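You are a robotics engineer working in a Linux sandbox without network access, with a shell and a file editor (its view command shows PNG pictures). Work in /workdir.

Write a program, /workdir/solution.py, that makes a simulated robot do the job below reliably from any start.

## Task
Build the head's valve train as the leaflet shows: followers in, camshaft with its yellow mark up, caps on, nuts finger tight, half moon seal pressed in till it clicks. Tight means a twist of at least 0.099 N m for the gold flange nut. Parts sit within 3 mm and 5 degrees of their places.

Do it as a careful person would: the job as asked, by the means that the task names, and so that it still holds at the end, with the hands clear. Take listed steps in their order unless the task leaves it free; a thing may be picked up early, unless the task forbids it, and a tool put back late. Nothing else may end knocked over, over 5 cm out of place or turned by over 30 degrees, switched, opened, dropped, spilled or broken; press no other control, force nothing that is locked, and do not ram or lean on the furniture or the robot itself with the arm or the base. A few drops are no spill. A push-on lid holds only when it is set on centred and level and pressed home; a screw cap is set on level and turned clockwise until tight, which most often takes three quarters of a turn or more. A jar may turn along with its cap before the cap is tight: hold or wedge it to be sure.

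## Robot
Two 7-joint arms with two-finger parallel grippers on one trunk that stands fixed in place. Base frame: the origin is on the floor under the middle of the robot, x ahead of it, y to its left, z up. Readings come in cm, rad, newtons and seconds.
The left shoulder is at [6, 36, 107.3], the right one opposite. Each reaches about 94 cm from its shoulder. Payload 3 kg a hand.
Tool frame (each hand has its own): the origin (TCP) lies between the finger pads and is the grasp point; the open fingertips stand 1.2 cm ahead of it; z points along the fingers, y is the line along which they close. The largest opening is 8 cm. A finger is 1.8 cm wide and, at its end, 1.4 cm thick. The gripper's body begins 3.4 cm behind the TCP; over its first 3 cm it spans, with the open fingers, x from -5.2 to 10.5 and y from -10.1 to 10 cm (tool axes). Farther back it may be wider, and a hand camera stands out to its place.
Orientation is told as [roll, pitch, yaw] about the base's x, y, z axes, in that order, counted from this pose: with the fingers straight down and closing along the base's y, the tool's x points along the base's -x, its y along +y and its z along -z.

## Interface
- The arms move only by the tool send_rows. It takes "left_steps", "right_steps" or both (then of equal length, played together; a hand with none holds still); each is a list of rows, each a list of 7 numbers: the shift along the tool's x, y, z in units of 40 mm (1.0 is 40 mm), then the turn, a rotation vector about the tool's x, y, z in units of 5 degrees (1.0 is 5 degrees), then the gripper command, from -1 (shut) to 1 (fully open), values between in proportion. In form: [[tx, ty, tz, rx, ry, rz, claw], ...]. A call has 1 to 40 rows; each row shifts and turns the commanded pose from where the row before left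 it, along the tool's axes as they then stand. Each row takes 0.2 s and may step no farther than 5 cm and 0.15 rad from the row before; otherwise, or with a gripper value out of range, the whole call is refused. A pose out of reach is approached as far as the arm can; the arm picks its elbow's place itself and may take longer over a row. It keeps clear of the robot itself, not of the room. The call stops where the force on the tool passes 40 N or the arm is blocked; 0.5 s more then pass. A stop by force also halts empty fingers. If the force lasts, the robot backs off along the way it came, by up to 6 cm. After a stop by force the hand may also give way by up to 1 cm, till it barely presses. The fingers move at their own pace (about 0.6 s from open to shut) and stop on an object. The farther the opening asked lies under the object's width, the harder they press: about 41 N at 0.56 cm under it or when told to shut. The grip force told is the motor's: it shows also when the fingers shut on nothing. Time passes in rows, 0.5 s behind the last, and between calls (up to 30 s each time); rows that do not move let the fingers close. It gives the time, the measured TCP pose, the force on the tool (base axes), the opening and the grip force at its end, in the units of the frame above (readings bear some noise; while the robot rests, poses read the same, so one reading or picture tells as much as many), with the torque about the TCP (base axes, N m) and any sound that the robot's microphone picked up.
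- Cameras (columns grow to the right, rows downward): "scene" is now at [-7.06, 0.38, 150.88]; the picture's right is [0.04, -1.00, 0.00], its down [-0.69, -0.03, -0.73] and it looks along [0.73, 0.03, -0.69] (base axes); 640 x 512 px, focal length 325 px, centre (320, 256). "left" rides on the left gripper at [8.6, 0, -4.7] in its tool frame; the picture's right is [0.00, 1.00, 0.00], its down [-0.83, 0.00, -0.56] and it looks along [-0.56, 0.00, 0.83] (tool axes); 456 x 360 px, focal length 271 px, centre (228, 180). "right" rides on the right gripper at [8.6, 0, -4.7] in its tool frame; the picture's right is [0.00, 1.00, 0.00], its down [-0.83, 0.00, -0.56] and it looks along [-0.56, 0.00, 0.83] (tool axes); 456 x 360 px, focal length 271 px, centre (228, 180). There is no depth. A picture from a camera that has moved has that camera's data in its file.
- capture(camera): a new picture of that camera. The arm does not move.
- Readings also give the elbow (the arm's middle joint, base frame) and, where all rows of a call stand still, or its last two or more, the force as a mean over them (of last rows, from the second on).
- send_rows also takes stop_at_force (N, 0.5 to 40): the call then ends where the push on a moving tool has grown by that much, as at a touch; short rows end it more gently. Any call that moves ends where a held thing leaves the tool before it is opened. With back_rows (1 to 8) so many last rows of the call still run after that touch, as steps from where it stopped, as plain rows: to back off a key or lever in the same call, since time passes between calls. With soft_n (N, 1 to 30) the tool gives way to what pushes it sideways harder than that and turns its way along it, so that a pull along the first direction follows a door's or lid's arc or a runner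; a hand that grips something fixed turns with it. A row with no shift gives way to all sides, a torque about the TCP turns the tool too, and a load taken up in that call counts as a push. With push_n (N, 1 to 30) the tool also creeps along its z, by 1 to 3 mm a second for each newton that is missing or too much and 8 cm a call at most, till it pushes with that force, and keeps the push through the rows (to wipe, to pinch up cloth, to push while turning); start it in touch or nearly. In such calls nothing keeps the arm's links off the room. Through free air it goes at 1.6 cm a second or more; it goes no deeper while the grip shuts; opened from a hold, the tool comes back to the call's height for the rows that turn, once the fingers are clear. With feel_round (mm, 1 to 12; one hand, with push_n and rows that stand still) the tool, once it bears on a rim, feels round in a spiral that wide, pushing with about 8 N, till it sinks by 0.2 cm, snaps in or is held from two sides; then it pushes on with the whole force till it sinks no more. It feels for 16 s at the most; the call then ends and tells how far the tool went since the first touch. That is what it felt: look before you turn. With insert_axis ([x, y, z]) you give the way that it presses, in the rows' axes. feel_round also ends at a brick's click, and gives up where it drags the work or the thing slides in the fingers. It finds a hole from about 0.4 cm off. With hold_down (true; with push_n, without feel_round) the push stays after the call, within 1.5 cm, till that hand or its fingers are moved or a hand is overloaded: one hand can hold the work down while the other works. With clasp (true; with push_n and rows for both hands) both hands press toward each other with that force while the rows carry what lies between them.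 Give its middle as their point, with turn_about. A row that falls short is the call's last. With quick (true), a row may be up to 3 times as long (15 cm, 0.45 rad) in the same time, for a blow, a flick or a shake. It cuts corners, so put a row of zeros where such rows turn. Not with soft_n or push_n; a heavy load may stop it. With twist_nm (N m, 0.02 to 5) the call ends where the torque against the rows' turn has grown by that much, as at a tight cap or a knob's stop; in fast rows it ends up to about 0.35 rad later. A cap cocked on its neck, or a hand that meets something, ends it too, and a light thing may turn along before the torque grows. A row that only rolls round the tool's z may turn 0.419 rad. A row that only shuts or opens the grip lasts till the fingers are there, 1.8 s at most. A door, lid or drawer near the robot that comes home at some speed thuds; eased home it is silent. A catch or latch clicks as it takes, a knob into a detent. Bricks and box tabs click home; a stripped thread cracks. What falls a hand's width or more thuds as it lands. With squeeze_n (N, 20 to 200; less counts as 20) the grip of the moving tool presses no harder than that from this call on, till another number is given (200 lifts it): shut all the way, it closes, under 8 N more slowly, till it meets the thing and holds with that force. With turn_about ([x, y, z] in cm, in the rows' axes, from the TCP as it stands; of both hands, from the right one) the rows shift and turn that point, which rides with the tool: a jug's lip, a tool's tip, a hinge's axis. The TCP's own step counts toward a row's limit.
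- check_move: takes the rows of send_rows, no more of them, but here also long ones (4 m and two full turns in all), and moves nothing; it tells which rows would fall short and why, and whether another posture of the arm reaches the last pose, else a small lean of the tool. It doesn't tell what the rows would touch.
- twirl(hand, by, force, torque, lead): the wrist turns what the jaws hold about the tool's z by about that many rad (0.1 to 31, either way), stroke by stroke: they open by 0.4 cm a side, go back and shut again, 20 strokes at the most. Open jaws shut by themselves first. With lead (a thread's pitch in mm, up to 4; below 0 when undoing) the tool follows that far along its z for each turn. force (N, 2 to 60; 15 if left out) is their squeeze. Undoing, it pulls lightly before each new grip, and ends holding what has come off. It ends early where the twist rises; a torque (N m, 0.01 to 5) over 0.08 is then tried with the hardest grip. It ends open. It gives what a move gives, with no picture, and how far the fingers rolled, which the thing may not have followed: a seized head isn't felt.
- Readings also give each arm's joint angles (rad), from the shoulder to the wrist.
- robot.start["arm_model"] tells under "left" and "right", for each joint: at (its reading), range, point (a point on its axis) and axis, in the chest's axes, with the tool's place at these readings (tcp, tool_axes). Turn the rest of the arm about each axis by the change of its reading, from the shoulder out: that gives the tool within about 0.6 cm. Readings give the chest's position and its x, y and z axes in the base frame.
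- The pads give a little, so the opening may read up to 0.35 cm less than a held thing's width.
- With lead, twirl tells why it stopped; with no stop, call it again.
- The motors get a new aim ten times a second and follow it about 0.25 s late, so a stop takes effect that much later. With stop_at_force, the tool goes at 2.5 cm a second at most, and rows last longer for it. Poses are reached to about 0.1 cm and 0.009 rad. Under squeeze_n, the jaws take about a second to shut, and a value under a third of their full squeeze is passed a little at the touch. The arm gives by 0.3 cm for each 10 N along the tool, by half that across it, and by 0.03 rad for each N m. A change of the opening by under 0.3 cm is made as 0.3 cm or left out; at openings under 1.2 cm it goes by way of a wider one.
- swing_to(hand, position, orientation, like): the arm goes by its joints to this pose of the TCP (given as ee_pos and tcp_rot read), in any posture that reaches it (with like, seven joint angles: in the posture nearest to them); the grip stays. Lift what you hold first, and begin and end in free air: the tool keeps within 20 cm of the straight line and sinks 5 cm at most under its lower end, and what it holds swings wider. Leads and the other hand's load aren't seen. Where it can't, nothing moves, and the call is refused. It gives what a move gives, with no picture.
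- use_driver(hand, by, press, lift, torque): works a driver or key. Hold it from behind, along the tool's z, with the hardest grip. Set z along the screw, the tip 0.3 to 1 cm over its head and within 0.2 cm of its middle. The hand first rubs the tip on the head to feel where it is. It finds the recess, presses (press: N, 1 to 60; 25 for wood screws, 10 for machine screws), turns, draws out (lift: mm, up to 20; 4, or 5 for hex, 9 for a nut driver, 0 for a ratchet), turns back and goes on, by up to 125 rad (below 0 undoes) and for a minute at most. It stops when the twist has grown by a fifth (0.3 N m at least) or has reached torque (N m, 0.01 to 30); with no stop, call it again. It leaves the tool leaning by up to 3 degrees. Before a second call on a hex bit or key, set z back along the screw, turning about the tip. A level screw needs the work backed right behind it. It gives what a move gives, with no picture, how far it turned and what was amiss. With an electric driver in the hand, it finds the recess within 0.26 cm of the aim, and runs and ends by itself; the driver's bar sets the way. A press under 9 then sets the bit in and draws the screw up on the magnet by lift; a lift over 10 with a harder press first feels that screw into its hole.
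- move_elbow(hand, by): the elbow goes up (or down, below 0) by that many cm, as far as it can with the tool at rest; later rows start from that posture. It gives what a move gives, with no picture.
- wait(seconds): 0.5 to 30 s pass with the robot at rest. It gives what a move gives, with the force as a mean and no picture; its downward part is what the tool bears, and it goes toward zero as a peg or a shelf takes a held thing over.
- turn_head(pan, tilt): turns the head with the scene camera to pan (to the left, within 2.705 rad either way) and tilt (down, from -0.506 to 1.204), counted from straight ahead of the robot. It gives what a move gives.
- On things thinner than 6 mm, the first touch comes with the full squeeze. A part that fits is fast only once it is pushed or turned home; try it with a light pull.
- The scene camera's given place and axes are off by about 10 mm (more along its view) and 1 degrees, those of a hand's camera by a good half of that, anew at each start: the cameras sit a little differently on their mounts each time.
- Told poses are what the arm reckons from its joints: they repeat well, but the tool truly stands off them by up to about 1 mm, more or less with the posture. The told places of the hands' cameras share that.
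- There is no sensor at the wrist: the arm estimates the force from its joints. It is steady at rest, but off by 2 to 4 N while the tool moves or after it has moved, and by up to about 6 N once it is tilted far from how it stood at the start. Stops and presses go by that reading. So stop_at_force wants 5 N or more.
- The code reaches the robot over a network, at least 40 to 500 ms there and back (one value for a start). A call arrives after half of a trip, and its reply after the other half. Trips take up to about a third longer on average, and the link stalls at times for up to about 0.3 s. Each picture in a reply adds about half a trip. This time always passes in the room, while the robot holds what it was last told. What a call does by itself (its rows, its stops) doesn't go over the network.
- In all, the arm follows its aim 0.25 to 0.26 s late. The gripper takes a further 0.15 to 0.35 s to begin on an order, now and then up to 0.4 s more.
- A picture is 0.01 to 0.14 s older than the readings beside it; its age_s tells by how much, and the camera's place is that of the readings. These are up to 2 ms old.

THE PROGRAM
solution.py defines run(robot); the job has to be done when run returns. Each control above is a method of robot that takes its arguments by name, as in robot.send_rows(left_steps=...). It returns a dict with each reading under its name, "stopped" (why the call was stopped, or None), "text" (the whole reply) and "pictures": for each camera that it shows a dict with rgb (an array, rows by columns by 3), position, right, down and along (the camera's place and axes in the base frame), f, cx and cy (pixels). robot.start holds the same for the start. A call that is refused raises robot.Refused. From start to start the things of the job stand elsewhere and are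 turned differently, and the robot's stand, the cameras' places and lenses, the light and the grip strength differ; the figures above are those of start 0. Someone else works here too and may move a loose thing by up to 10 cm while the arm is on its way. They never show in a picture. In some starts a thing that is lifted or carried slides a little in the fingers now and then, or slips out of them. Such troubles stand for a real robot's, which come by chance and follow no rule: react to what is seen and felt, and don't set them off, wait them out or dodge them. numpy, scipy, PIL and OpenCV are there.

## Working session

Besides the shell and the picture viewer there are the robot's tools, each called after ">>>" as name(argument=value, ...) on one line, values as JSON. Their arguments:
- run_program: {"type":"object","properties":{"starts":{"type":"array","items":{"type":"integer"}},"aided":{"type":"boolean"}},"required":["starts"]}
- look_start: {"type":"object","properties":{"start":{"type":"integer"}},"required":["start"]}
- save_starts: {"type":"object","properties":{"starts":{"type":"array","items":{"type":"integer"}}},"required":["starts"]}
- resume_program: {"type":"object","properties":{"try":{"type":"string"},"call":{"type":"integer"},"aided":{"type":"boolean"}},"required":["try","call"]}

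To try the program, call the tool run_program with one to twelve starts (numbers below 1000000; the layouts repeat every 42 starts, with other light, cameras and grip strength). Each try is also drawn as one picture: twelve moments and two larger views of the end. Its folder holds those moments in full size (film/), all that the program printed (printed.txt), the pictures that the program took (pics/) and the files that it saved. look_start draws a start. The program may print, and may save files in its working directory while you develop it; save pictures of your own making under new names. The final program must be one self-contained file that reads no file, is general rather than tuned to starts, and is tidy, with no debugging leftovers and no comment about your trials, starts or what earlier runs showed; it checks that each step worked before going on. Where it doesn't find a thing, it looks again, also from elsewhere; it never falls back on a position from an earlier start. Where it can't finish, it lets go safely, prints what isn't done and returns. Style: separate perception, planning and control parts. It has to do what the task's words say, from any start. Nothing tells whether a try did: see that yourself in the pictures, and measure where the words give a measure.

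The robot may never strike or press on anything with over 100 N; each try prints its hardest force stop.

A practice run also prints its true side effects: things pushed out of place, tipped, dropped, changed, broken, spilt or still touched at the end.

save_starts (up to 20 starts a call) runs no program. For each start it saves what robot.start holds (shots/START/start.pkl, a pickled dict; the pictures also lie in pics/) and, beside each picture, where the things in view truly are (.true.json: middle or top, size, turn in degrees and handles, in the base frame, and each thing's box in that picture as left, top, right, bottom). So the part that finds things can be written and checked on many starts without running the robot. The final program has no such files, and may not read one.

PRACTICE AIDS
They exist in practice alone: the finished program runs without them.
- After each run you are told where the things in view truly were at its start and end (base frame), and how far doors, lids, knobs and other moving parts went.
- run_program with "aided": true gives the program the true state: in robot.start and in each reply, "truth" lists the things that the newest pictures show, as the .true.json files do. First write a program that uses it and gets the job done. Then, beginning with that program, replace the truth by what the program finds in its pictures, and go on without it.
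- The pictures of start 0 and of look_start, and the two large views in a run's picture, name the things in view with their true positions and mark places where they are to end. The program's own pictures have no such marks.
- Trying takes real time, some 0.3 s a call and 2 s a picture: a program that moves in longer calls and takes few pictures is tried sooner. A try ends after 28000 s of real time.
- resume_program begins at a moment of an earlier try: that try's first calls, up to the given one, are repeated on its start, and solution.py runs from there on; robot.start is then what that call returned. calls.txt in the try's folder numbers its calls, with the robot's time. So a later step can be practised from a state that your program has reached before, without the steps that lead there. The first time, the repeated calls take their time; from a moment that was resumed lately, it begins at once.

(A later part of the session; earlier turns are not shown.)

```bash
cd /workdir; cat dev/src/g_job.py
```

```text
# ============================================================================
# The job
# ============================================================================

@dataclass
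class Fit:
    """How a kind of part goes in, by its heights over its seat.

    It meets the head at the first, is surely inside below the second, and rests at the last.
    It is let go at the third, or lower if the hand has room. It is carried with a clearance.
    """

    seats: list
    meets: float
    inside: float
    let_go: float
    rests: float
    squeeze: float = 60
    clearance: float = 1.5


FITS = {
    FOLLOWER: Fit([shift(0, y, -4.35) for y in BORES], 1.75, 1.35, 1.15, 0),
    CAMSHAFT: Fit([shift()], 1.5, 0.25, 0, 0, clearance=4),
    CAP: Fit([shift(0, y, 0) for y in BEARINGS], 3.1, 2.5, 1.1, 0),
    NUT: Fit([shift(x, y, 2) for y in BEARINGS for x in (-STUD_X, STUD_X)], 1.1, 0.92, 0.7, 0.7),
    SEAL: Fit([shift(0, NOTCH_Y, 0)], 0.9, 0.72, 0.6, 0.15, squeeze=25),
}
LIKENESS = {FOLLOWER: 0.36, CAMSHAFT: 0.16, CAP: 0.45, NUT: 0.28, SEAL: 0.18}
NO_LOAD = np.zeros((0, 3))
MOST_ROLL = 15
NUT_LEAD, NUT_OPENING, LOWEST_TIPS = 0.125, 2.2, 2.4


def tips_at(nut):
    """The fingertips' height for turning a nut on its stud: over its flange, and clear of the cap."""
    return max(LOWEST_TIPS, nut.pose[2, 3] + 0.3)


def seat_of(part):
    """The seat in which a part stands, or None."""
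    fit, symmetry = FITS[part.kind], part.kind.symmetry
    square = part.kind in (FOLLOWER, NUT) or abs((yaw_of(part.pose) + 8) % symmetry - 8) < 8
    for seat in fit.seats if square and part.upright else []:
        x, y, z = (part.pose - seat)[:3, 3]
        if np.hypot(x, y) < 0.35 and -0.5 < z < fit.inside:
            return seat
    return None


class Bench:
    """What is known of the bench, and the looking that keeps this up to date."""

    LOOK_FIRST = {FOLLOWER: (-7, 23), NUT: (-14, -26), CAP: (-4, -26), SEAL: (5, -26)}
    LOOK_NEXT = [(-15, -1), (-16, 20), (3, 26), (-16, 9), (-16, -12), (-8, -38), (4, -38)]

    def __init__(self, robot):
        readings = dict(robot.start)
        self.arms = [Arm(robot, side, readings) for side in ("left", "right")]
        self.parts = []
        self.rest = None
        self.surveys = []
        self.mistaken = []
        self.patience = 1
        self.taken = []

    @property
    def working_arm(self):
        return min(self.arms, key=lambda arm: arm.parked)

    def relief(self, without=None):
        return Relief([part for part in self.parts if part is not without], self.rest)

    def loose(self, kind):
        return [part for part in self.parts if part.kind is kind and not part.fitted]

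    def missing(self, kind):
        return len(FITS[kind].seats) - sum(part.kind is kind for part in self.parts)

    def on_rest(self, camshaft):
        journals = [[0, y, 0] for y in BEARINGS]
        return self.rest is not None and np.all(np.abs(apply(inverse(self.rest) @ camshaft.pose, journals) - journals) < [0.6, 1.5, 0.8])

    def spots(self, kind, rough=False):
        """Where a part may be set down: on bare bench, on the empty rest, and where other parts have stood.

        A follower's pocket only takes a follower, and only if it is set down neatly.
        """
        spots = [[*part.centre[:2], part.foot, 3.5] for part in self.taken if part.upright and part.foot < BENCH_Z + 2
                 and (part.kind in (CAP, NUT) or part.kind is kind is FOLLOWER and not rough)]
        if self.rest is not None and not self.loose(CAMSHAFT):
            spots += [[*apply(self.rest, [x, y, REST_PLATE]), 4.5 + x / 2] for x in (0, -1.9) for y in (0, -3, 3)]
        return np.vstack([*spots, bare_spots([view for _, view in self.surveys], self.relief())])

    def park(self, arm):
        def there():
            return np.linalg.norm((arm.pose - arm.parking)[:3, 3]) < 3

        for _ in range(0 if arm.parked else 3):
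            with suppress(Trouble):
                arm.follow(route(arm, self.relief(), arm.parking, NO_LOAD))
            if arm.contorted or not there():
                arm.swing_home()
            if there():
                arm.parked = True
                return
        if not arm.parked:
            raise Trouble(f"the {arm.side} arm does not get out of the way")

    def bring(self, arm, goal, hold=None):
        """Moves an arm clear of everything to a pose, with the other one out of the way."""
        for each in self.arms:
            if each is not arm or (arm.contorted and not hold):
                self.park(each)
        arm.parked = False
        if hold:
            load = apply(hold.pose, hold.part.shape.points[::3])
            way = route(arm, self.relief(hold.part), goal, load, FITS[hold.part.kind].clearance, 2.6)
        else:
            way = route(arm, self.relief(), goal, NO_LOAD)
        by_rack = rack_gap(arm, np.array(way)) < 7
        try:
            if by_rack[-1]:
                arm.follow(way[:by_rack.argmax() + 1])
                arm.lift_elbow()
                way = way[by_rack.argmax():]
            arm.follow(way)
        except Lost:
            raise
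        except Trouble:
            arm.shunned.append(goal)
            raise

    def find_head(self):
        """Looks down on the bench here and there till the head shows, and makes it the frame."""
        for arm in self.arms:
            arm.rise(max(0, 113 - arm.aim[2, 3]))
            arm.swing_home()
            arm.parked = True
        for x, y in [(74, -4), (74, -17), (66, -34), (74, 9), (72, 24), (62, 40), (58, -14), (58, 8), (66, -52)]:
            arm = self.arms[y < 0]
            pose = plan_blind_look(arm, np.array([x, y, 82.0]))
            if pose is None:
                continue
            over = within_reach(arm, shift(z=112 - pose[2, 3]) @ pose)
            arm.follow(glide(arm, arm.aim, over) + glide(arm, over, pose))
            head = find_head(arm.look())
            if head is not None:
                arm.parked = False
                for each in self.arms:
                    each.rebase(head)
                return
            arm.follow(glide(arm, arm.aim, over) + glide(arm, over, arm.parking))
        raise Stuck("the head is nowhere to be seen")

    def calibrate(self, arm):
        """Looks at the head from several sides and touches its wall, to learn where it and the camera are."""
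        calibration = Calibration()
        for turn, pitch in [(135, 45), (100, 5), (55, 35), (5, 5), (-45, 35), (-95, 15), (-135, 35), (-20, 25),
                            (75, 15), (120, 25), (140, 5)]:
            pose = plan_head_look(arm, self.relief(), turn, pitch)
            if pose is not None:
                with suppress(Trouble):
                    self.bring(arm, pose)
                    calibration.add(arm.look())
            if len(calibration.sightings) >= 6:
                break
        if len(calibration.sightings) < 4 or calibration.misfit > 0.2:
            raise Trouble(f"the {arm.side} camera does not make out the head")
        _, pose = plan_press([arm], self.relief(), [(-WALL_X, y, 0) for y in (-13, -4.75, 4.75, 13)], range(0, 360, 30))
        arm.close(20)
        self.bring(arm, calibration.head @ shift(z=2.5) @ pose)
        height = arm.press(calibration.head @ pose, (0.9, -0.9), 6)
        if abs(height) < 0.6:
            calibration.fix_height(calibration.head[2, 3] + height)
        arm.rebase(calibration.head)
        arm.mount = calibration.mount
        arm.opening = 8.0

    def overlook(self, point, distance, arms=None, unlike=()):
        """A picture from above a point, from another side if the first cannot be reached."""
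        for _ in range(3):
            arm, pose = plan_look(arms or self.arms, self.relief(), point, distance, unlike)
            arm.opening = 8.0
            with suppress(Trouble):
                self.bring(arm, pose)
                return arm.look()
        raise Trouble("no camera gets over that place")

    def survey(self, point, distance=27):
        """Looks down on a patch of the bench, and keeps the picture to compare later ones with."""
        view = self.overlook(np.array(point, float), distance)
        self.surveys.append((self.working_arm, view))
        return view

    def newcomers(self, kind, view, level, least):
        """The upright parts that a picture shows on a level, where no part is known to be; the clearest first."""
        found = []
        for part in sight_parts(kind, view, level, 6 + 2 * len(FITS[kind].seats)):
            if likeness(part, [view]) < least:
                break
            known = self.parts + found
            relief = Relief(known, self.rest)
            in_line = any(other.kind is kind and angle_between(part.centre - view.eye, other.centre - view.eye) < 1.5 for other in known)
            rests = relief.hides(part.core, view.eye).mean() < 0.15 and relief.room(part.centre[None])[0] < 4.5
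            if rests and not in_line and not self.doubted(part):
                found.append(part)
        return found

    def doubted(self, part):
        """Whether such a part was thought to lie there before, in vain, too often."""
        mistakes = [other for other in self.mistaken if other.kind is part.kind and np.linalg.norm(part.centre - other.centre) < 1]
        return len(mistakes) > self.patience

    def search(self, kind):
        """Surveys the bench, from a likely place outward, till every part of a kind is accounted for."""
        level = BENCH_Z + 0.6
        places = [*self.LOOK_FIRST.values(), *self.LOOK_NEXT]
        for place in sorted(places, key=lambda place: np.hypot(*np.subtract(place, self.LOOK_FIRST[kind]))):
            if self.missing(kind):
                with suppress(Trouble):
                    self.parts += self.newcomers(kind, self.survey([*place, level]), level, LIKENESS[kind])[:self.missing(kind)]

    def find_camshaft(self):
        """Looks here and there till the camshaft shows, and also finds its rest, which may have been shoved aside."""
        views = []
        for point in np.array([(-15, -1, REST_Z), (0, -1, 0), (-17, 9, REST_Z), (-17, -11, REST_Z)]):
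            views.append(self.overlook(point, 27))
            views.append(self.overlook(point, 27, unlike=[views[-1].eye]))
            if camshaft := spot_camshaft(views):
                camshaft.seat = seat_of(camshaft)
                self.parts.append(camshaft)
                heights = apply(camshaft.pose, [[0, y, 0] for y in BEARINGS])[:, 2]
                rest = camshaft.pose if np.abs(heights - REST_Z).max() < 0.22 else spot_rest(views, Relief(self.parts, None))
                self.rest = self.rest if rest is None else rest
                return
        raise Stuck("the camshaft is nowhere to be seen")

    def suspects(self, kind, near):
        """Places where a lost part may lie: the surveys are made again, the nearest first, and compared."""
        for arm, before in sorted(self.surveys, key=lambda survey: np.linalg.norm((survey[1].eye - near)[:2])):
            arm.opening = 8.0
            try:
                self.bring(arm, before.tool)
            except Trouble:
                continue
            view, relief = arm.look(), self.relief()
            levels = [BENCH_Z + 0.6] + [FLOOR_Z] * (kind is not FOLLOWER)
            points = [part.centre for level in levels for part in self.newcomers(kind, view, level, 0.85 * LIKENESS[kind])[:2]]
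            size = 0.8 * min(kind.shape.radius, 2.5)
            pixels = changes(before, view, self.parts + self.taken, size * view.focal / 22)
            yield from points + [relief.hit(view.eye, sight, size + 0.3) for sight in view.sights(pixels)]

    def inspect(self, kind, point):
        """Looks at a place from all round; returns how clearly a part of a kind shows there, and the part."""
        def possible(part):
            heights = relief.room(apply(part.pose, part.shape.points)[:, None])[0]
            lies = np.percentile(heights, 90) > 0.3 and heights.min() < 3 and part.foot > BENCH_Z - 0.35
            free = not (part.in_wall or any(map(part.overlaps, self.parts)) or self.doubted(part))
            return free and (lies or seat_of(part) is not None)

        relief, views = self.relief(), []
        for _ in range(5):
            with suppress(Trouble):
                views.append(self.overlook(point, 15, unlike=[view.eye for view in views]))
        part = identify(kind, views, point, possible) if len(views) > 1 else None
        if part is None:
            return 0, None
        part.seat = seat_of(part)
        return self.clarity(part, views), part

    def clarity(self, part, views):
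        """How surely some pictures show a part; 1 is beyond doubt.

        Less is asked of a follower or a cap on its side, whose flank mirrors the bench. More is asked of
        the seal, which any dark corner resembles, and of whatever looked the same in the surveys.
        """
        seen, asked = likeness(part, views), LIKENESS[part.kind]
        if part.kind in (FOLLOWER, CAP) and abs(part.pose[2, 2]) < 0.3 and not part.in_head:
            asked *= 0.69
        if part.kind is SEAL:
            asked *= 1.25
        if not any(map(part.overlaps, self.taken)) and any(agreement(part, view) > 0.85 * seen for _, view in self.surveys):
            asked *= 1.25
        return seen / asked

    def recover(self, kind, near, first=()):
        """Finds a part that has dropped, toppled or been moved, looking at some places first."""
        best, inspected = (0, None), []
        for point in itertools.chain(first, self.suspects(kind, near)):
            if all(np.linalg.norm((point - other)[:2]) > 1.5 for other in inspected):
                inspected.append(point)
                best = max(best, self.inspect(kind, point), key=lambda found: found[0])
            if best[0] > 1:
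                break
        if best[0] > 0.8:
            self.parts.append(best[1])

    def measure(self, part, leg):
        """Finds a small part's exact pose in two close pictures: one from above, one on the way down to it."""
        arm = leg.arm
        close = within_reach(arm, shift(z=3.5) @ leg.take)
        views = [self.overlook(part.centre, 15, [arm], [(close @ arm.mount)[:3, 3]])]
        arm.opening = min(8.0, leg.grip.opening + 1.5)
        self.bring(arm, close)
        views.append(arm.look())
        guesses = [part] + spot_parts(part, views[:1], np.r_[part.centre[:2], part.foot], 2, 1)
        seen = clearest([align(guess, views, sighted_freedoms(guess, views[0], 0.35, 1.1)) for guess in guesses], views)[0]
        tilted = align(seen, views, TILT_FREEDOMS)
        seen = tilted if likeness(tilted, views) > 1.25 * likeness(seen, views) else seen
        scores = [likeness(seen, [view]) / LIKENESS[part.kind] for view in views]
        if np.mean(scores) < 1 or min(scores) < 0.65:
            raise Lost(f"the {part.kind.name} is not where it was")
        part.pose = seen.pose

    def measure_camshaft(self, camshaft):
< truncated lines 319-401 >
...ief(part), part, spots)) for part in parts]
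        options = [(part, leg) for part, leg in options if leg]
        if not options:
            self.part = parts[0]
            raise Lost(f"no way to bring the {kind.name} to its place")
        return min(options, key=lambda option: option[1].cost + (0 if option[1].last else 1))

    def grasp(self, part, leg):
        """Closes the fingers on a part; returns its pose in the tool's frame."""
        arm = leg.arm
        arm.opening = leg.grip.opening
        near = leg.take @ shift(z=-2.8) if part.kind is CAMSHAFT else shift(z=1.4) @ leg.take
        self.bench.bring(arm, shift(z=2.1) @ near)
        arm.go(near)
        if arm.touch(leg.take, 9, 0.4) and arm.pose[2, 3] > leg.take[2, 3] + leg.grip.leeway:
            arm.shunned.append(leg.take)
            arm.go(near)
            arm.rise(2)
            raise Lost(f"something is in the way at the {part.kind.name}")
        arm.close(FITS[part.kind].squeeze)
        if not leg.grasps(arm.gap):
            arm.shunned.append(leg.take)
            self.let_go(arm, part)
            raise Lost(f"the fingers did not get the {part.kind.name} properly")
        off = (inverse(leg.take) @ arm.pose)[:3, 3]
        return shift(-off[0], 0, -off[2]) @ inverse(leg.grip.pose)

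    def let_go(self, arm, part):
        arm.open_to(arm.gap + OPEN_TO_LEAVE + 0.1)
        if part.kind is CAMSHAFT:
            arm.go(arm.aim @ shift(z=-2), 1.0)
        arm.rise(4.5)

    def carry(self, hold, place, above):
        """Brings a held part over a place; returns the tool's pose for leaving it there."""
        arm = hold.arm
        if hold.part.kind is CAMSHAFT:
            self.bench.bring(arm, within_reach(arm, shift(z=above + 6) @ place @ inverse(hold.pose)), hold)
            hold.check()
            arm.go(within_reach(arm, shift(z=above + 5.5) @ place @ inverse(hold.pose)))
            arm.touch(shift(z=above + 0.5) @ place @ inverse(hold.pose), 12, 0.5)
        else:
            self.bench.bring(arm, shift(z=above) @ place @ inverse(hold.pose), hold)
        slid = hold.check()
        leave = place @ inverse(hold.pose)
        if slid and np.isinf(strain(arm, self.bench.relief(hold.part), shift(z=0.8) @ leave[None], arm.gap, REACH + 1)[0]):
            raise Trouble(f"the {hold.part.kind.name} has turned too far in the fingers")
        arm.go(shift(z=above - 0.4) @ leave)
        return leave

    def set_down(self, hold, place):
        """Lowers a held part onto whatever is under this place, and lets go."""
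        arm = hold.arm
        leave = self.carry(hold, place, 2.2)
        if not arm.touch(shift(z=-2) @ leave, 6):
            raise Trouble(f"nothing bears the {hold.part.kind.name} there")
        hold.part.pose = arm.pose @ hold.pose
        if hold.part.kind is FOLLOWER and hold.part.upright and arm.pose[2, 3] > leave[2, 3] + 0.2:
            arm.feel_in(3)
            hold.part.pose = arm.pose @ hold.pose
        self.let_go(arm, hold.part)

    def insert(self, hold, place):
        """Lowers a held part into its seat, feeling for the way in if it meets a rim, and lets go."""
        arm, part = hold.arm, hold.part
        fit, relief = FITS[part.kind], self.bench.relief(part)
        for width_mm in (3, 4, 5):
            leave = self.carry(hold, place, fit.meets - fit.let_go + 1.0)
            lower = np.array([shift(z=-depth) @ leave for depth in np.arange(0, fit.let_go - fit.rests + 0.26, 0.05)])
            roomy = np.isfinite(strain(arm, relief, lower, arm.gap + OPEN_TO_LEAVE, REACH + 0.4))
            arm.touch(lower[max(0, np.cumprod(roomy).sum() - 1)], 12 if part.kind is CAMSHAFT else 6)
            seated, inside = leave[2, 3] - fit.let_go, fit.inside
            if arm.pose[2, 3] - seated > inside:
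                rim = min(arm.pose[2, 3] - seated, fit.meets + 0.3)
                inside = max(inside, rim - (fit.meets - fit.inside) - 0.1)
                if arm.feel_in(width_mm) and part.kind is NUT:
                    inside = max(inside, fit.meets)
            if arm.pose[2, 3] - seated < inside:
                part.pose = shift(z=fit.rests - fit.let_go) @ place
                self.let_go(arm, part)
                return
        raise Trouble(f"the {part.kind.name} does not go in")

    def put_back(self, hold, take):
        """Frees the hand of a part that cannot be left where it was meant to go, in the pose in which it took it."""
        for _ in range(2):
            try:
                place = take @ hold.pose
                return self.set_down(hold, shift(*hold.part.centre - hold.part.at(place).centre) @ place)
            except Lost:
                raise
            except Trouble as trouble:
                print(trouble)
        hold.arm.touch(shift(z=BENCH_Z - hold.arm.aim[2, 3]) @ hold.arm.aim, 6, 0.5)
        self.let_go(hold.arm, hold.part)
        raise Dropped(f"the {hold.part.kind.name} was set down on the way")

    def move(self, part, leg):
        """Takes a part along one leg; if it cannot be left at the end, it is put back."""
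        held = self.grasp(part, leg)
        self.bench.taken.append(part.at(part.pose))
        part.cradled = False
        hold = Hold(leg.arm, part, held)
        try:
            leg.arm.go(shift(z=1.6) @ leg.arm.aim, 0.6)
            (self.insert if leg.last else self.set_down)(hold, leg.leave @ inverse(leg.grip.pose))
        except Lost:
            raise
        except Trouble:
            leg.arm.shunned.append(leg.leave)
            self.put_back(hold, leg.take)
            raise

    def feel_seat(self, part):
        """Presses lightly on a part that was let go, and feels whether it has gone down into its seat."""
        top = apply(part.pose, [0, 0, part.shape.height])
        arm, flush = plan_press(self.arms, self.bench.relief(part), [top], range(0, 360, 30))
        above = FITS[part.kind].inside + 0.5
        arm.close(20)
        self.bench.bring(arm, shift(z=above + 0.5) @ flush)
        height = arm.press(flush, (above, -0.7), 7)
        if height < -0.4:
            raise Lost(f"the {part.kind.name} is not in its seat")
        if height > 0.25:
            part.pose, part.seat = shift(z=height) @ part.pose, None
            raise Trouble(f"the {part.kind.name} has not gone down into its seat")

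    def roll_back(self, camshaft, roll):
        """Takes back some of the camshaft's roll where it lies, by its sprocket."""
        leg = plan_roll(self.arms, self.bench.relief(camshaft), camshaft, roll)
        if leg is None:
            raise Trouble("no arm can roll the camshaft")
        self.grasp(camshaft, leg)
        try:
            leg.arm.follow(about_axis(camshaft.pose, leg.take, leg.leave))
        finally:
            self.let_go(leg.arm, camshaft)

    def true_up(self, camshaft):
        """Rolls the camshaft in its bearings till its mark is up; if it is too far round, it has to come out again."""
        camshaft.pose = np.eye(4)
        for _ in range(6):
            view = self.bench.overlook(np.array([0, SPROCKET_Y + 3, 0]), 17)
            seen = align(camshaft, [view], loose_freedoms(0.3, 0.3, 0.5))
            if agreement(seen, view) < 0.6 * LIKENESS[CAMSHAFT] or np.linalg.norm(seen.pose[:3, 3]) > 0.35:
                raise Lost("the camshaft does not lie in its bearings")
            roll = self.bench.roll(seen.pose, view)
            if abs(roll) < 2:
                return
            if abs(roll) > 2 * MOST_ROLL and not camshaft.fitted:
                camshaft.seat = None
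                break
            self.roll_back(camshaft, roll)
        raise Trouble("the camshaft's mark is not up")

    def run_down(self, nut):
        """Grips a nut on its stud by its flats, and winds it down till it is tight."""
        strokes = plan_strokes(self.arms, self.bench.relief(nut), nut.seat[:3, 3], LOWEST_TIPS)
        arm, yaw = strokes.arm, strokes.first - (strokes.first - yaw_of(nut.pose)) % 60
        tool = nut_tool(nut.seat[:3, 3], tips_at(nut), yaw, strokes.pitch)
        arm.opening = NUT_OPENING
        self.bench.bring(arm, shift(z=2) @ tool)
        try:
            arm.go(shift(z=1) @ tool)
            if arm.touch(tool, 9):
                raise Trouble("the fingers do not get round the nut")
            arm.close(FITS[NUT].squeeze)
            if not 1.1 < arm.gap < 1.34:
                raise (Lost if arm.gap < 1.0 else Trouble)("the fingers did not get the nut by its flats")
            self.wind(nut, strokes, yaw)
        finally:
            arm.open_to(NUT_OPENING)
            arm.rise(3)
        if nut.over_seat > 0.26:
            raise Trouble("the nut jams before it is down")

    def wind(self, nut, strokes, yaw):
        """Turns a gripped nut clockwise, stroke by stroke, till the fingers slip over its corners twice running."""
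        def turning(start, end, tips):
            count = int(np.ceil(abs(end - start) / (7.5 if strokes.pitch else 20) - 1e-6))
            return [nut_tool(nut.seat[:3, 3], tips, yaw, strokes.pitch) for yaw in np.linspace(start, end, count + 1)]

        arm, last = strokes.arm, strokes.first - strokes.sweep
        flats, slips, back = arm.gap, 0, []
        while slips < 2:
            if nut.over_seat < -0.45:
                raise Trouble("the nut turns and turns without getting tight")
            pressed = tips_at(nut) - (0.12 if nut.over_seat > 0.51 else 0.03)
            halfway, gaps = max(last, yaw - 30), []
            for steps in (back + turning(yaw, halfway, pressed), turning(halfway, last, pressed)[1:] + turning(last, last, pressed)):
                if arm.play(steps) or arm.gap < 1.0 or arm.off_aim():
                    raise Trouble("the fingers lost the nut")
                gaps.append(arm.gap)
            slips = slips + 1 if max(gaps) > flats + 0.06 else 0
            if not slips:
                nut.pose = nut.pose @ shift(z=NUT_LEAD * (last - yaw) / 360) @ spin(z=last - yaw)
            yaw = strokes.first
            back = [NUT_OPENING] + turning(last, yaw, pressed)[1:] + turning(yaw, yaw, tips_at(nut)) * 2 + [0.0]

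    def press_home(self, seal):
        """Presses the seal with the shut fingertips, harder each time, till it clicks."""
        for force, step in ((30, 0.1), (40, 0.2), (40, 0.35), (40, 0.5), (40, 0.5)):
            arm, flush = plan_press(self.arms, self.bench.relief(), [(0, NOTCH_Y + 0.7, 0)], (0, 180))
            arm.close(20)
            self.bench.bring(arm, shift(z=2.5) @ flush)
            if arm.press(flush, (1.5, -4.5), force, step) < -0.7:
                raise Lost("the seal is not in its notch")
            if any(each.heard_click for each in self.arms):
                arm.rise(4)
                return
        raise Stuck("the seal does not click")

    def candidates(self, kind):
        """The loose parts that may be taken next: first any that has fallen over or lies in the head."""
        bench = self.bench
        for look in (lambda: bench.search(kind), lambda: bench.recover(kind, np.zeros(3)), None):
            parts = [part for part in bench.loose(kind) if part.seat is None]
            if parts:
                return [part for part in parts if part.in_head or not part.upright] or parts
            if look:
                bench.patience = 5
                look()
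        raise Stuck(f"no {kind.name} is to be seen")

    def fetch(self, kind, seat):
        """Takes the handiest part of a kind one leg nearer to a seat."""
        bench, goal = self.bench, shift(z=FITS[kind].let_go) @ seat
        self.part, leg = self.plan(self.candidates(kind), goal)
        if not leg.topples:
            bench.measure(self.part, leg)
            _, leg = self.plan([self.part], goal)
        self.move(self.part, leg)
        if leg.last:
            self.part.seat = seat
        elif leg.topples:
            bench.parts.remove(self.part)
            bench.recover(kind, self.part.centre, [self.part.centre])

    def fetch_camshaft(self, kind, seat):
        """Lays the camshaft in its bearings if its mark is about up; if not, it goes on its rest and is rolled there."""
        bench = self.bench
        if bench.missing(kind):
            return bench.find_camshaft()
        self.part = camshaft = next(part for part in bench.parts if part.kind is kind)
        for _ in range(10):
            roll = bench.measure_camshaft(camshaft)
            if abs(roll) < MOST_ROLL or not bench.on_rest(camshaft):
                break
            self.roll_back(camshaft, roll)
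        relief = bench.relief(camshaft)
        if abs(roll) < MOST_ROLL and (leg := plan_direct(self.arms, relief, camshaft, seat)):
            self.move(camshaft, leg)
            camshaft.seat = seat
        elif bench.rest is not None and (leg := plan_to_rest(self.arms, relief, camshaft, bench.rest)):
            self.move(camshaft, leg)
            bench.parts.remove(camshaft)
        else:
            raise Stuck("no way to bring the camshaft to its place")

    def fit(self, kind, seat):
        """Gets some part of a kind into a seat for good, whatever happens to it on the way."""
        bench = self.bench
        fetch = self.fetch_camshaft if kind is CAMSHAFT else self.fetch
        settle = {CAMSHAFT: self.true_up, NUT: self.run_down, SEAL: self.press_home}.get(kind, self.feel_seat)
        bench.patience = 1
        for arm in self.arms:
            arm.heard_click = False
        for _ in range(self.TRIES):
            try:
                self.part = next((part for part in bench.parts if part.seat is seat), None)
                if self.part is None:
                    fetch(kind, seat)
                else:
                    settle(self.part)
                    self.part.fitted = True
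                    return
            except Lost as trouble:
                print(trouble)
                bench.parts.remove(self.part)
                if not isinstance(trouble, Dropped):
                    bench.mistaken.append(self.part)
                if kind is not CAMSHAFT:
                    bench.recover(kind, bench.working_arm.pose[:3, 3], [self.part.centre])
            except Trouble as trouble:
                print(trouble)
        raise Stuck(f"gave up on a {kind.name}")

    def build(self):
        self.prepare()
        for kind, fit in FITS.items():
            for seat in fit.seats:
                self.fit(kind, seat)
                self.done.append(kind)
            if kind is CAP:
                self.fit(CAMSHAFT, FITS[CAMSHAFT].seats[0])

    def withdraw(self):
        for arm in self.arms:
            with suppress(Trouble):
                self.bench.park(arm)


def run(robot):
    job = Job(robot)
    try:
        job.build()
    except (Stuck, Trouble) as trouble:
        print("stopped:", trouble)
    job.withdraw()
    for kind, fit in FITS.items():
        if job.done.count(kind) < len(fit.seats):
            print(f"not done: {len(fit.seats) - job.done.count(kind)} x {kind.name}")
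```

```bash
cd /workdir; sed -n 315,405p dev/src/g_job.py
```

```text
            raise Lost(f"the {part.kind.name} is not where it was")
        part.pose = seen.pose

    def measure_camshaft(self, camshaft):
        """Finds the camshaft's exact pose in a picture of each half; returns its roll."""
        views = [self.overlook(apply(camshaft.pose, [0, y, 0]), 19) for y in (3, -12)]
        seen = spot_camshaft(views, camshaft.pose)
        if seen is None or np.linalg.norm(seen.centre - camshaft.centre) > 1.5:
            raise Lost("the camshaft is not where it was")
        camshaft.pose = unrolled(seen.pose)
        return self.roll(camshaft.pose, views[1])

    def roll(self, pose, view):
        """How far the camshaft's mark is from the top; if it shows from no side, it is taken to be low down."""
        views = [view]
        while (roll := mark_angle(pose, views[-1])) is None:
            if len(views) == 3:
                return 135
            views.append(self.overlook(apply(pose, [0, SPROCKET_Y, 0]), 17, unlike=[each.eye for each in views]))
        return roll


class Hold:
    """A part in an arm's fingers, with its pose in the tool's frame."""

    def __init__(self, arm, part, pose):
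        self.arm, self.part, self.pose = arm, part, pose
        self.sway = 8 if part.kind is CAMSHAFT else 1
        self.looked, _ = self.seen(pose, arm.look(), 0.4, self.sway)

    def seen(self, guess, view, sink, turn):
        part = align(self.part.at(view.tool @ guess), [view], held_freedoms(view.tool, sink, turn))
        return inverse(view.tool) @ part.pose, agreement(part, view)

    def check(self):
        """Looks whether the part has slid in the fingers, allows for that and tells so; a long slide has to show clearly."""
        if self.arm.gap < 0.5:
            raise Dropped(f"the {self.part.kind.name} is not in the fingers")
        view = self.arm.look()
        doubts = ((0.5, self.sway), (1.4, self.sway), (1.4, 20))
        poses, scores = map(np.array, zip(*(self.seen(self.looked, view, *doubt) for doubt in doubts)))
        looked = poses[np.argmax(scores * (1, 0.85, 0.7) * (scores > (0, 0.25, 0.25)))]
        slide = looked @ inverse(self.looked)
        centre = apply(self.pose, self.part.shape.centre)
        moves = np.linalg.norm(apply(slide, centre) - centre)
        turns = np.degrees(Rotation.from_matrix(slide[:3, :3]).magnitude())
        slid = moves > 0.15 or turns > (1 if self.part.kind is CAMSHAFT else 4)
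        if slid:
            self.pose, self.looked = slide @ self.pose, looked
        return slid


class Job:
    """The steps of the leaflet, each made of moves that are checked as they go."""

    TRIES = 24

    def __init__(self, robot):
        self.bench = Bench(robot)
        self.arms = self.bench.arms
        self.part = None
        self.done = []

    def prepare(self):
        bench = self.bench
        bench.find_head()
        for arm in sorted(self.arms, key=lambda arm: arm.parked):
            bench.calibrate(arm)
        with suppress(Trouble, Stuck):
            bench.find_camshaft()
        for kind in (FOLLOWER, NUT, CAP):
            bench.search(kind)
        for *point, distance in ((0, -7, FLOOR_Z, 22), (0, 7, FLOOR_Z, 22), (-15, -1, BENCH_Z + 1, 27), (-17, 17, BENCH_Z, 27)):
            with suppress(Trouble):
                bench.survey(point, distance)

    def plan(self, parts, goal):
        """The small part that gets to the goal most easily, and its next leg."""
        bench, kind = self.bench, parts[0].kind
        upright = [part for part in parts if part.upright]
        options = [(part, plan_direct(self.arms, bench.relief(part), part, goal)) for part in upright]
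        if upright and not any(leg and leg.cost < 4 for _, leg in options):
            spots = bench.spots(kind)
            options += [(part, plan_relay(self.arms, bench.relief(part), part, goal, spots)) for part in upright]
        if not any(leg for _, leg in options):
            spots = bench.spots(kind, rough=True)
            options = [(part, plan_rescue(self.arms, bench.relief(part), part, spots)) for part in parts]
        options = [(part, leg) for part, leg in options if leg]
        if not options:
            self.part = parts[0]
            raise Lost(f"no way to bring the {kind.name} to its place")
```

```bash
cd /workdir; cat dev/src/c_perception.py dev/src/f_control.py
```

```text
# ============================================================================
# Perception: the hand cameras, the head's place and the parts' poses
# ============================================================================

class View:
    """A hand camera's picture, with the poses of the tool and the camera and the fingers' gap."""

    def __init__(self, picture, tool, mount, gap):
        self.rgb = picture["rgb"].astype(np.float32)
        self.focal = picture["f"]
        self.middle = np.array([picture["cx"], picture["cy"]]) - 0.5
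        self.tool, self.mount, self.gap = tool, mount, gap
        self.edges = edge_field(self.rgb)

    @property
    def eye(self):
        return (self.tool @ self.mount)[:3, 3]

    def project(self, points, mount=None):
        local = apply(inverse(self.tool @ (self.mount if mount is None else mount)), points)
        return self.middle + self.focal * local[..., :2] / np.maximum(local[..., 2:], 1e-3)

    def shows(self, points, margin=2):
        """Which points are in the picture and not behind the fingers."""
        pixels = self.project(points)
        shown = np.all((pixels >= margin) & (pixels < np.array(self.rgb.shape[1::-1]) - margin), -1)
        eye = self.mount[:3, 3]
        sights = apply(inverse(self.tool), points) - eye
        for face in (1.0, -1.0):
            share = (face - eye[0]) / np.minimum(sights[..., 0], -1e-3)
            _, y, z = np.moveaxis(eye + share[..., None] * sights, -1, 0)
            shown &= (share > 1) | (z > 1.35) | (np.abs(y) < self.gap / 2 - 0.05)
        return shown

    def sights(self, pixels):
        """The directions in which pixels look."""
        local = np.concatenate([(pixels - self.middle) / self.focal, np.ones_like(pixels[..., :1])], -1)
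        return local @ (self.tool @ self.mount)[:3, :3].T / np.linalg.norm(local, axis=-1, keepdims=True)

    def colours(self, points):
        return sample(self.rgb, self.project(points))

    def plan(self, centre, radius, scale):
        """The level plane round a point as seen from above: colours, points, and which are in view."""
        steps = np.arange(-round(radius * scale), round(radius * scale) + 1) / scale
        points = centre + np.stack([*np.meshgrid(steps, steps), np.zeros((len(steps),) * 2)], -1)
        return self.colours(points), points, self.shows(points)


def sample(image, pixels):
    if image.ndim == 3:
        return np.stack([sample(image[..., channel], pixels) for channel in range(3)], -1)
    return map_coordinates(image, [pixels[..., 1], pixels[..., 0]], order=1, mode="nearest")


def edge_field(rgb):
    """Gradients as complex numbers that point to the brighter side: about 1 on a clear edge, 0 beside it."""
    smooth = cv2.GaussianBlur(rgb, (0, 0), 0.8)
    slopes = (cv2.Scharr(smooth, -1, 1, 0) + 1j * cv2.Scharr(smooth, -1, 0, 1)) / 32
    slope = np.take_along_axis(slopes, np.abs(slopes).argmax(2)[..., None], 2)[..., 0]
    strength = np.abs(slope).astype(np.float32)
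    grain = 0.3 + 1.5 * np.percentile(strength[strength > 0], 30)
    return slope / (cv2.dilate(strength, np.ones((5, 5), np.uint8)) + grain)


def visible_rows(part, view):
    return part.shape.seen_from(apply(inverse(part.pose), view.eye))


def edge_profiles(part, view, offsets):
    """The part's visible edge points, their normals in the picture, and the evidence along these."""
    rows = visible_rows(part, view)
    rows = rows[view.shows(apply(part.pose, rows[:, 0]))]
    points = apply(part.pose, rows[:, 0])
    pixels = view.project(points)
    along, darker = ((view.project(apply(part.pose, rows[:, 0] + 0.01 * rows[:, k])) - pixels) @ [1, 1j] for k in (1, 3))
    normals = 1j * along / np.abs(along)
    sides = -np.sign((darker * normals.conj()).real) * rows[:, 3].any(1)
    spots = (pixels @ [1, 1j])[:, None] + offsets * normals[:, None]
    slopes = sample(view.edges, np.stack([spots.real, spots.imag], -1)) * normals.conj()[:, None]
    evidence = np.maximum(slopes.real ** 2 - 3 * slopes.imag ** 2, 0) * (slopes.real * sides[:, None] >= 0)
    return points, np.c_[normals.real, normals.imag], evidence, 1.0 + np.abs(sides)


def agreement(part, view):
    """The share of the part's edges that the picture bears out; edges of every direction must show."""
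    _, normals, evidence, weights = edge_profiles(part, view, np.array([-0.7, 0, 0.7]))
    if len(weights) < 20 + len(visible_rows(part, view)) * (0.15 if part.kind is CAMSHAFT else 0.3):
        return 0.0
    directions = np.c_[cos(np.arange(0, 180, 22.5)), sin(np.arange(0, 180, 22.5))]
    groups = weights * (directions @ normals.T) ** 8
    return np.exp(np.mean(np.log(0.01 + groups @ evidence.max(1) / (groups.sum(1) + 1e-6))))


def moved(pose, pivot, motion):
    """The pose after a motion of (shift, rotation vector) about a point."""
    return shift(*pivot + motion[:3]) @ spin(*motion[3:]) @ shift(*-pivot) @ pose


def align(part, views, freedoms):
    """Fits a part to the pictures; each freedom is a motion as large as the doubt about it."""
    freedoms = np.array(freedoms, float)
    offsets = np.arange(-24, 24.1, 0.5)
    trials = np.random.default_rng(0).uniform(-1, 1, (2500, len(freedoms)))
    for width in (1, 0.5, 0.25, 0.1, 0.04):
        votes = np.zeros(len(trials))
        for view in views:
            points, normals, evidence, weights = edge_profiles(part, view, offsets)
            if len(points) == 0:
                continue
            steps = [view.project(apply(moved(np.eye(4), part.centre, 0.01 * motion), points)) for motion in freedoms]
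            gains = 100 * width * np.sum((np.array(steps) - view.project(points)) * normals, 2)
            blur = np.sqrt(np.mean(gains ** 2) * len(freedoms)) / len(trials) ** (1 / len(freedoms))
            evidence = gaussian_filter1d(evidence, 0.5 + 2 * blur, axis=1)
            cells = np.clip(np.round(2 * (trials @ gains - offsets[0])).astype(int), 0, len(offsets) - 1)
            votes += evidence[np.arange(len(points)), cells] @ weights
        best = trials[np.argsort(votes)[-1 if width > 0.2 else -8:]].mean(0)
        part = part.at(moved(part.pose, part.centre, width * best @ freedoms))
    return part


# ============================================================================
# Control: an arm, commanded in the head's frame
# ============================================================================

class Lost(Trouble):
    """A part is not where it was thought to be."""


class Dropped(Lost):
    """A part has left the fingers."""


class Stuck(Exception):
    """The job cannot be finished."""


class Arm:
    """Sends poses as rows and keeps track of the commanded pose, its aim."""

    EASY_JOINTS = np.array([-0.6, 0.35, 0, 1.6, 0, 1.2, -0.8])

    def __init__(self, robot, side, readings):
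        self.robot, self.side, self.readings = robot, side, readings
        self.sign = 1 if side == "left" else -1
        self.origin = np.eye(4)
        self.mount = CAMERA_MOUNT
        self.aim = self.pose
        self.opening = 8.0
        self.parked = False
        self.shunned = []
        self.heard_click = False

    @property
    def pose(self):
        roll, pitch, yaw = np.degrees(self.readings[self.side + "_tcp_rot"])
        return inverse(self.origin) @ tool_pose(self.readings[self.side + "_ee_pos"], yaw, pitch, roll)

    @property
    def gap(self):
        return self.readings[self.side + "_finger_gap"]

    @property
    def shoulder(self):
        return apply(inverse(self.origin), np.add(self.readings["chest position"], [6, 36 * self.sign, 0]))

    @property
    def parking(self):
        return inverse(self.origin) @ tool_pose((60, 74 * self.sign, 112), -10 * self.sign)

    @property
    def contorted(self):
        """Whether the shoulder or the wrist has flipped over, which leaves the arm little room to move."""
        joints = np.array(self.readings[self.side + "_joint angles"])
        return np.any(np.abs(joints[[0, 2, 4]]) > [1.9, 1.5, 2.0]) or joints[5] < -0.1

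    def rebase(self, origin):
        """From now on, reckons from this pose of the present frame."""
        self.origin = self.origin @ origin
        self.aim = inverse(origin) @ self.aim

    def look(self):
        return View(self.robot.capture(camera=self.side)["pictures"][self.side], self.pose, self.mount, self.gap)

    def play(self, steps, **options):
        """Plays poses, and numbers as finger openings; tells why the robot stopped, if it did."""
        for first in range(0, len(steps), 40):
            rows = []
            for step in steps[first:first + 40]:
                pose, self.opening = (self.aim, step) if np.isscalar(step) else (step, self.opening)
                change = inverse(self.aim) @ pose
                turn = Rotation.from_matrix(change[:3, :3]).as_rotvec(degrees=True)
                rows.append(np.round([*change[:3, 3] / 4, *turn / 5, self.opening / 4 - 1], 7).tolist())
                self.aim = pose
            try:
                self.readings.update(self.robot.send_rows(**{self.side + "_steps": rows}, **options))
            except self.robot.Refused as refusal:
                self.aim = self.pose
                raise Trouble(f"a move was refused: {refusal}") from refusal
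            self.heard_click |= any(sound in self.readings["text"] for sound in ("click", "snap"))
            stop = self.readings["stopped"]
            if stop:
                self.aim = self.pose
                if "left the tool" in stop:
                    raise Dropped("the part left the fingers")
                return stop
        return None

    def off_aim(self):
        miss = inverse(self.aim) @ self.pose
        return np.linalg.norm(miss[:3, 3]) > 0.45 or Rotation.from_matrix(miss[:3, :3]).magnitude() > 0.04

    def follow(self, poses):
        """Goes through free air to the last pose and comes to rest there."""
        goal = poses[-1]
        for _ in range(3):
            stop = self.play(poses + [goal] * 2)
            if stop:
                raise Trouble(f"the {self.side} arm was stopped on its way: {stop}")
            if not self.off_aim():
                miss = inverse(self.aim) @ self.pose
                turn = Rotation.from_matrix(miss[:3, :3]).as_rotvec(degrees=True)
                self.aim = self.aim @ shift(*miss[:3, 3] / 2) @ spin(*turn / 2)
                return
            self.aim = self.pose
            poses = glide(self, self.aim, goal)
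        raise Trouble(f"the {self.side} arm falls short")

    def swing_home(self):
        """Goes by the joints to the parking pose, in an easy posture."""
        home = self.origin @ self.parking
        orientation = Rotation.from_matrix((home @ FINGERS_DOWN)[:3, :3]).as_euler("xyz")
        like = self.EASY_JOINTS * [self.sign, 1, 1, 1, 1, 1, 1]
        try:
            self.readings.update(self.robot.swing_to(
                hand=self.side, position=home[:3, 3].tolist(), orientation=orientation.tolist(), like=like.tolist()))
        except self.robot.Refused as refusal:
            raise Trouble(f"a swing was refused: {refusal}") from refusal
        self.aim = self.pose

    def lift_elbow(self):
        """Brings the elbow up, which draws the wrist in toward the shoulder."""
        with suppress(self.robot.Refused):
            self.readings.update(self.robot.move_elbow(hand=self.side, by=20))

    def go(self, goal, step=2.0):
        self.follow(glide(self, self.aim, goal, step))

    def rise(self, height):
        self.go(within_reach(self, shift(z=height) @ self.aim))

    def touch(self, goal, force, step=0.2):
        """Goes slowly toward a goal; tells whether something was in the way."""
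        stop = self.play(glide(self, self.aim, goal, step) + [goal], stop_at_force=force)
        if self.off_aim():
            self.aim = self.pose
        return stop is not None

    def feel_in(self, width_mm):
        """Feels round on a rim till the held part sinks in; tells whether it was felt to be in."""
        stop = self.play([self.aim] * 3, push_n=6, feel_round=width_mm, insert_axis=(-self.aim[2, :3]).tolist())
        self.aim = self.pose
        return "held from two sides" in (stop or "")

    def open_to(self, opening):
        self.play([float(min(opening, 8)), self.aim])

    def close(self, squeeze):
        self.play([0.0, self.aim, self.aim], squeeze_n=squeeze)

    def press(self, pose, span, force, step=0.1):
        """Presses down through a span of heights over a pose and lifts off again; returns where it stopped."""
        self.go(shift(z=span[0]) @ pose)
        self.touch(shift(z=span[1]) @ pose, force, step)
        height = self.pose[2, 3] - pose[2, 3]
        self.go(shift(z=span[0]) @ pose)
        return height
```

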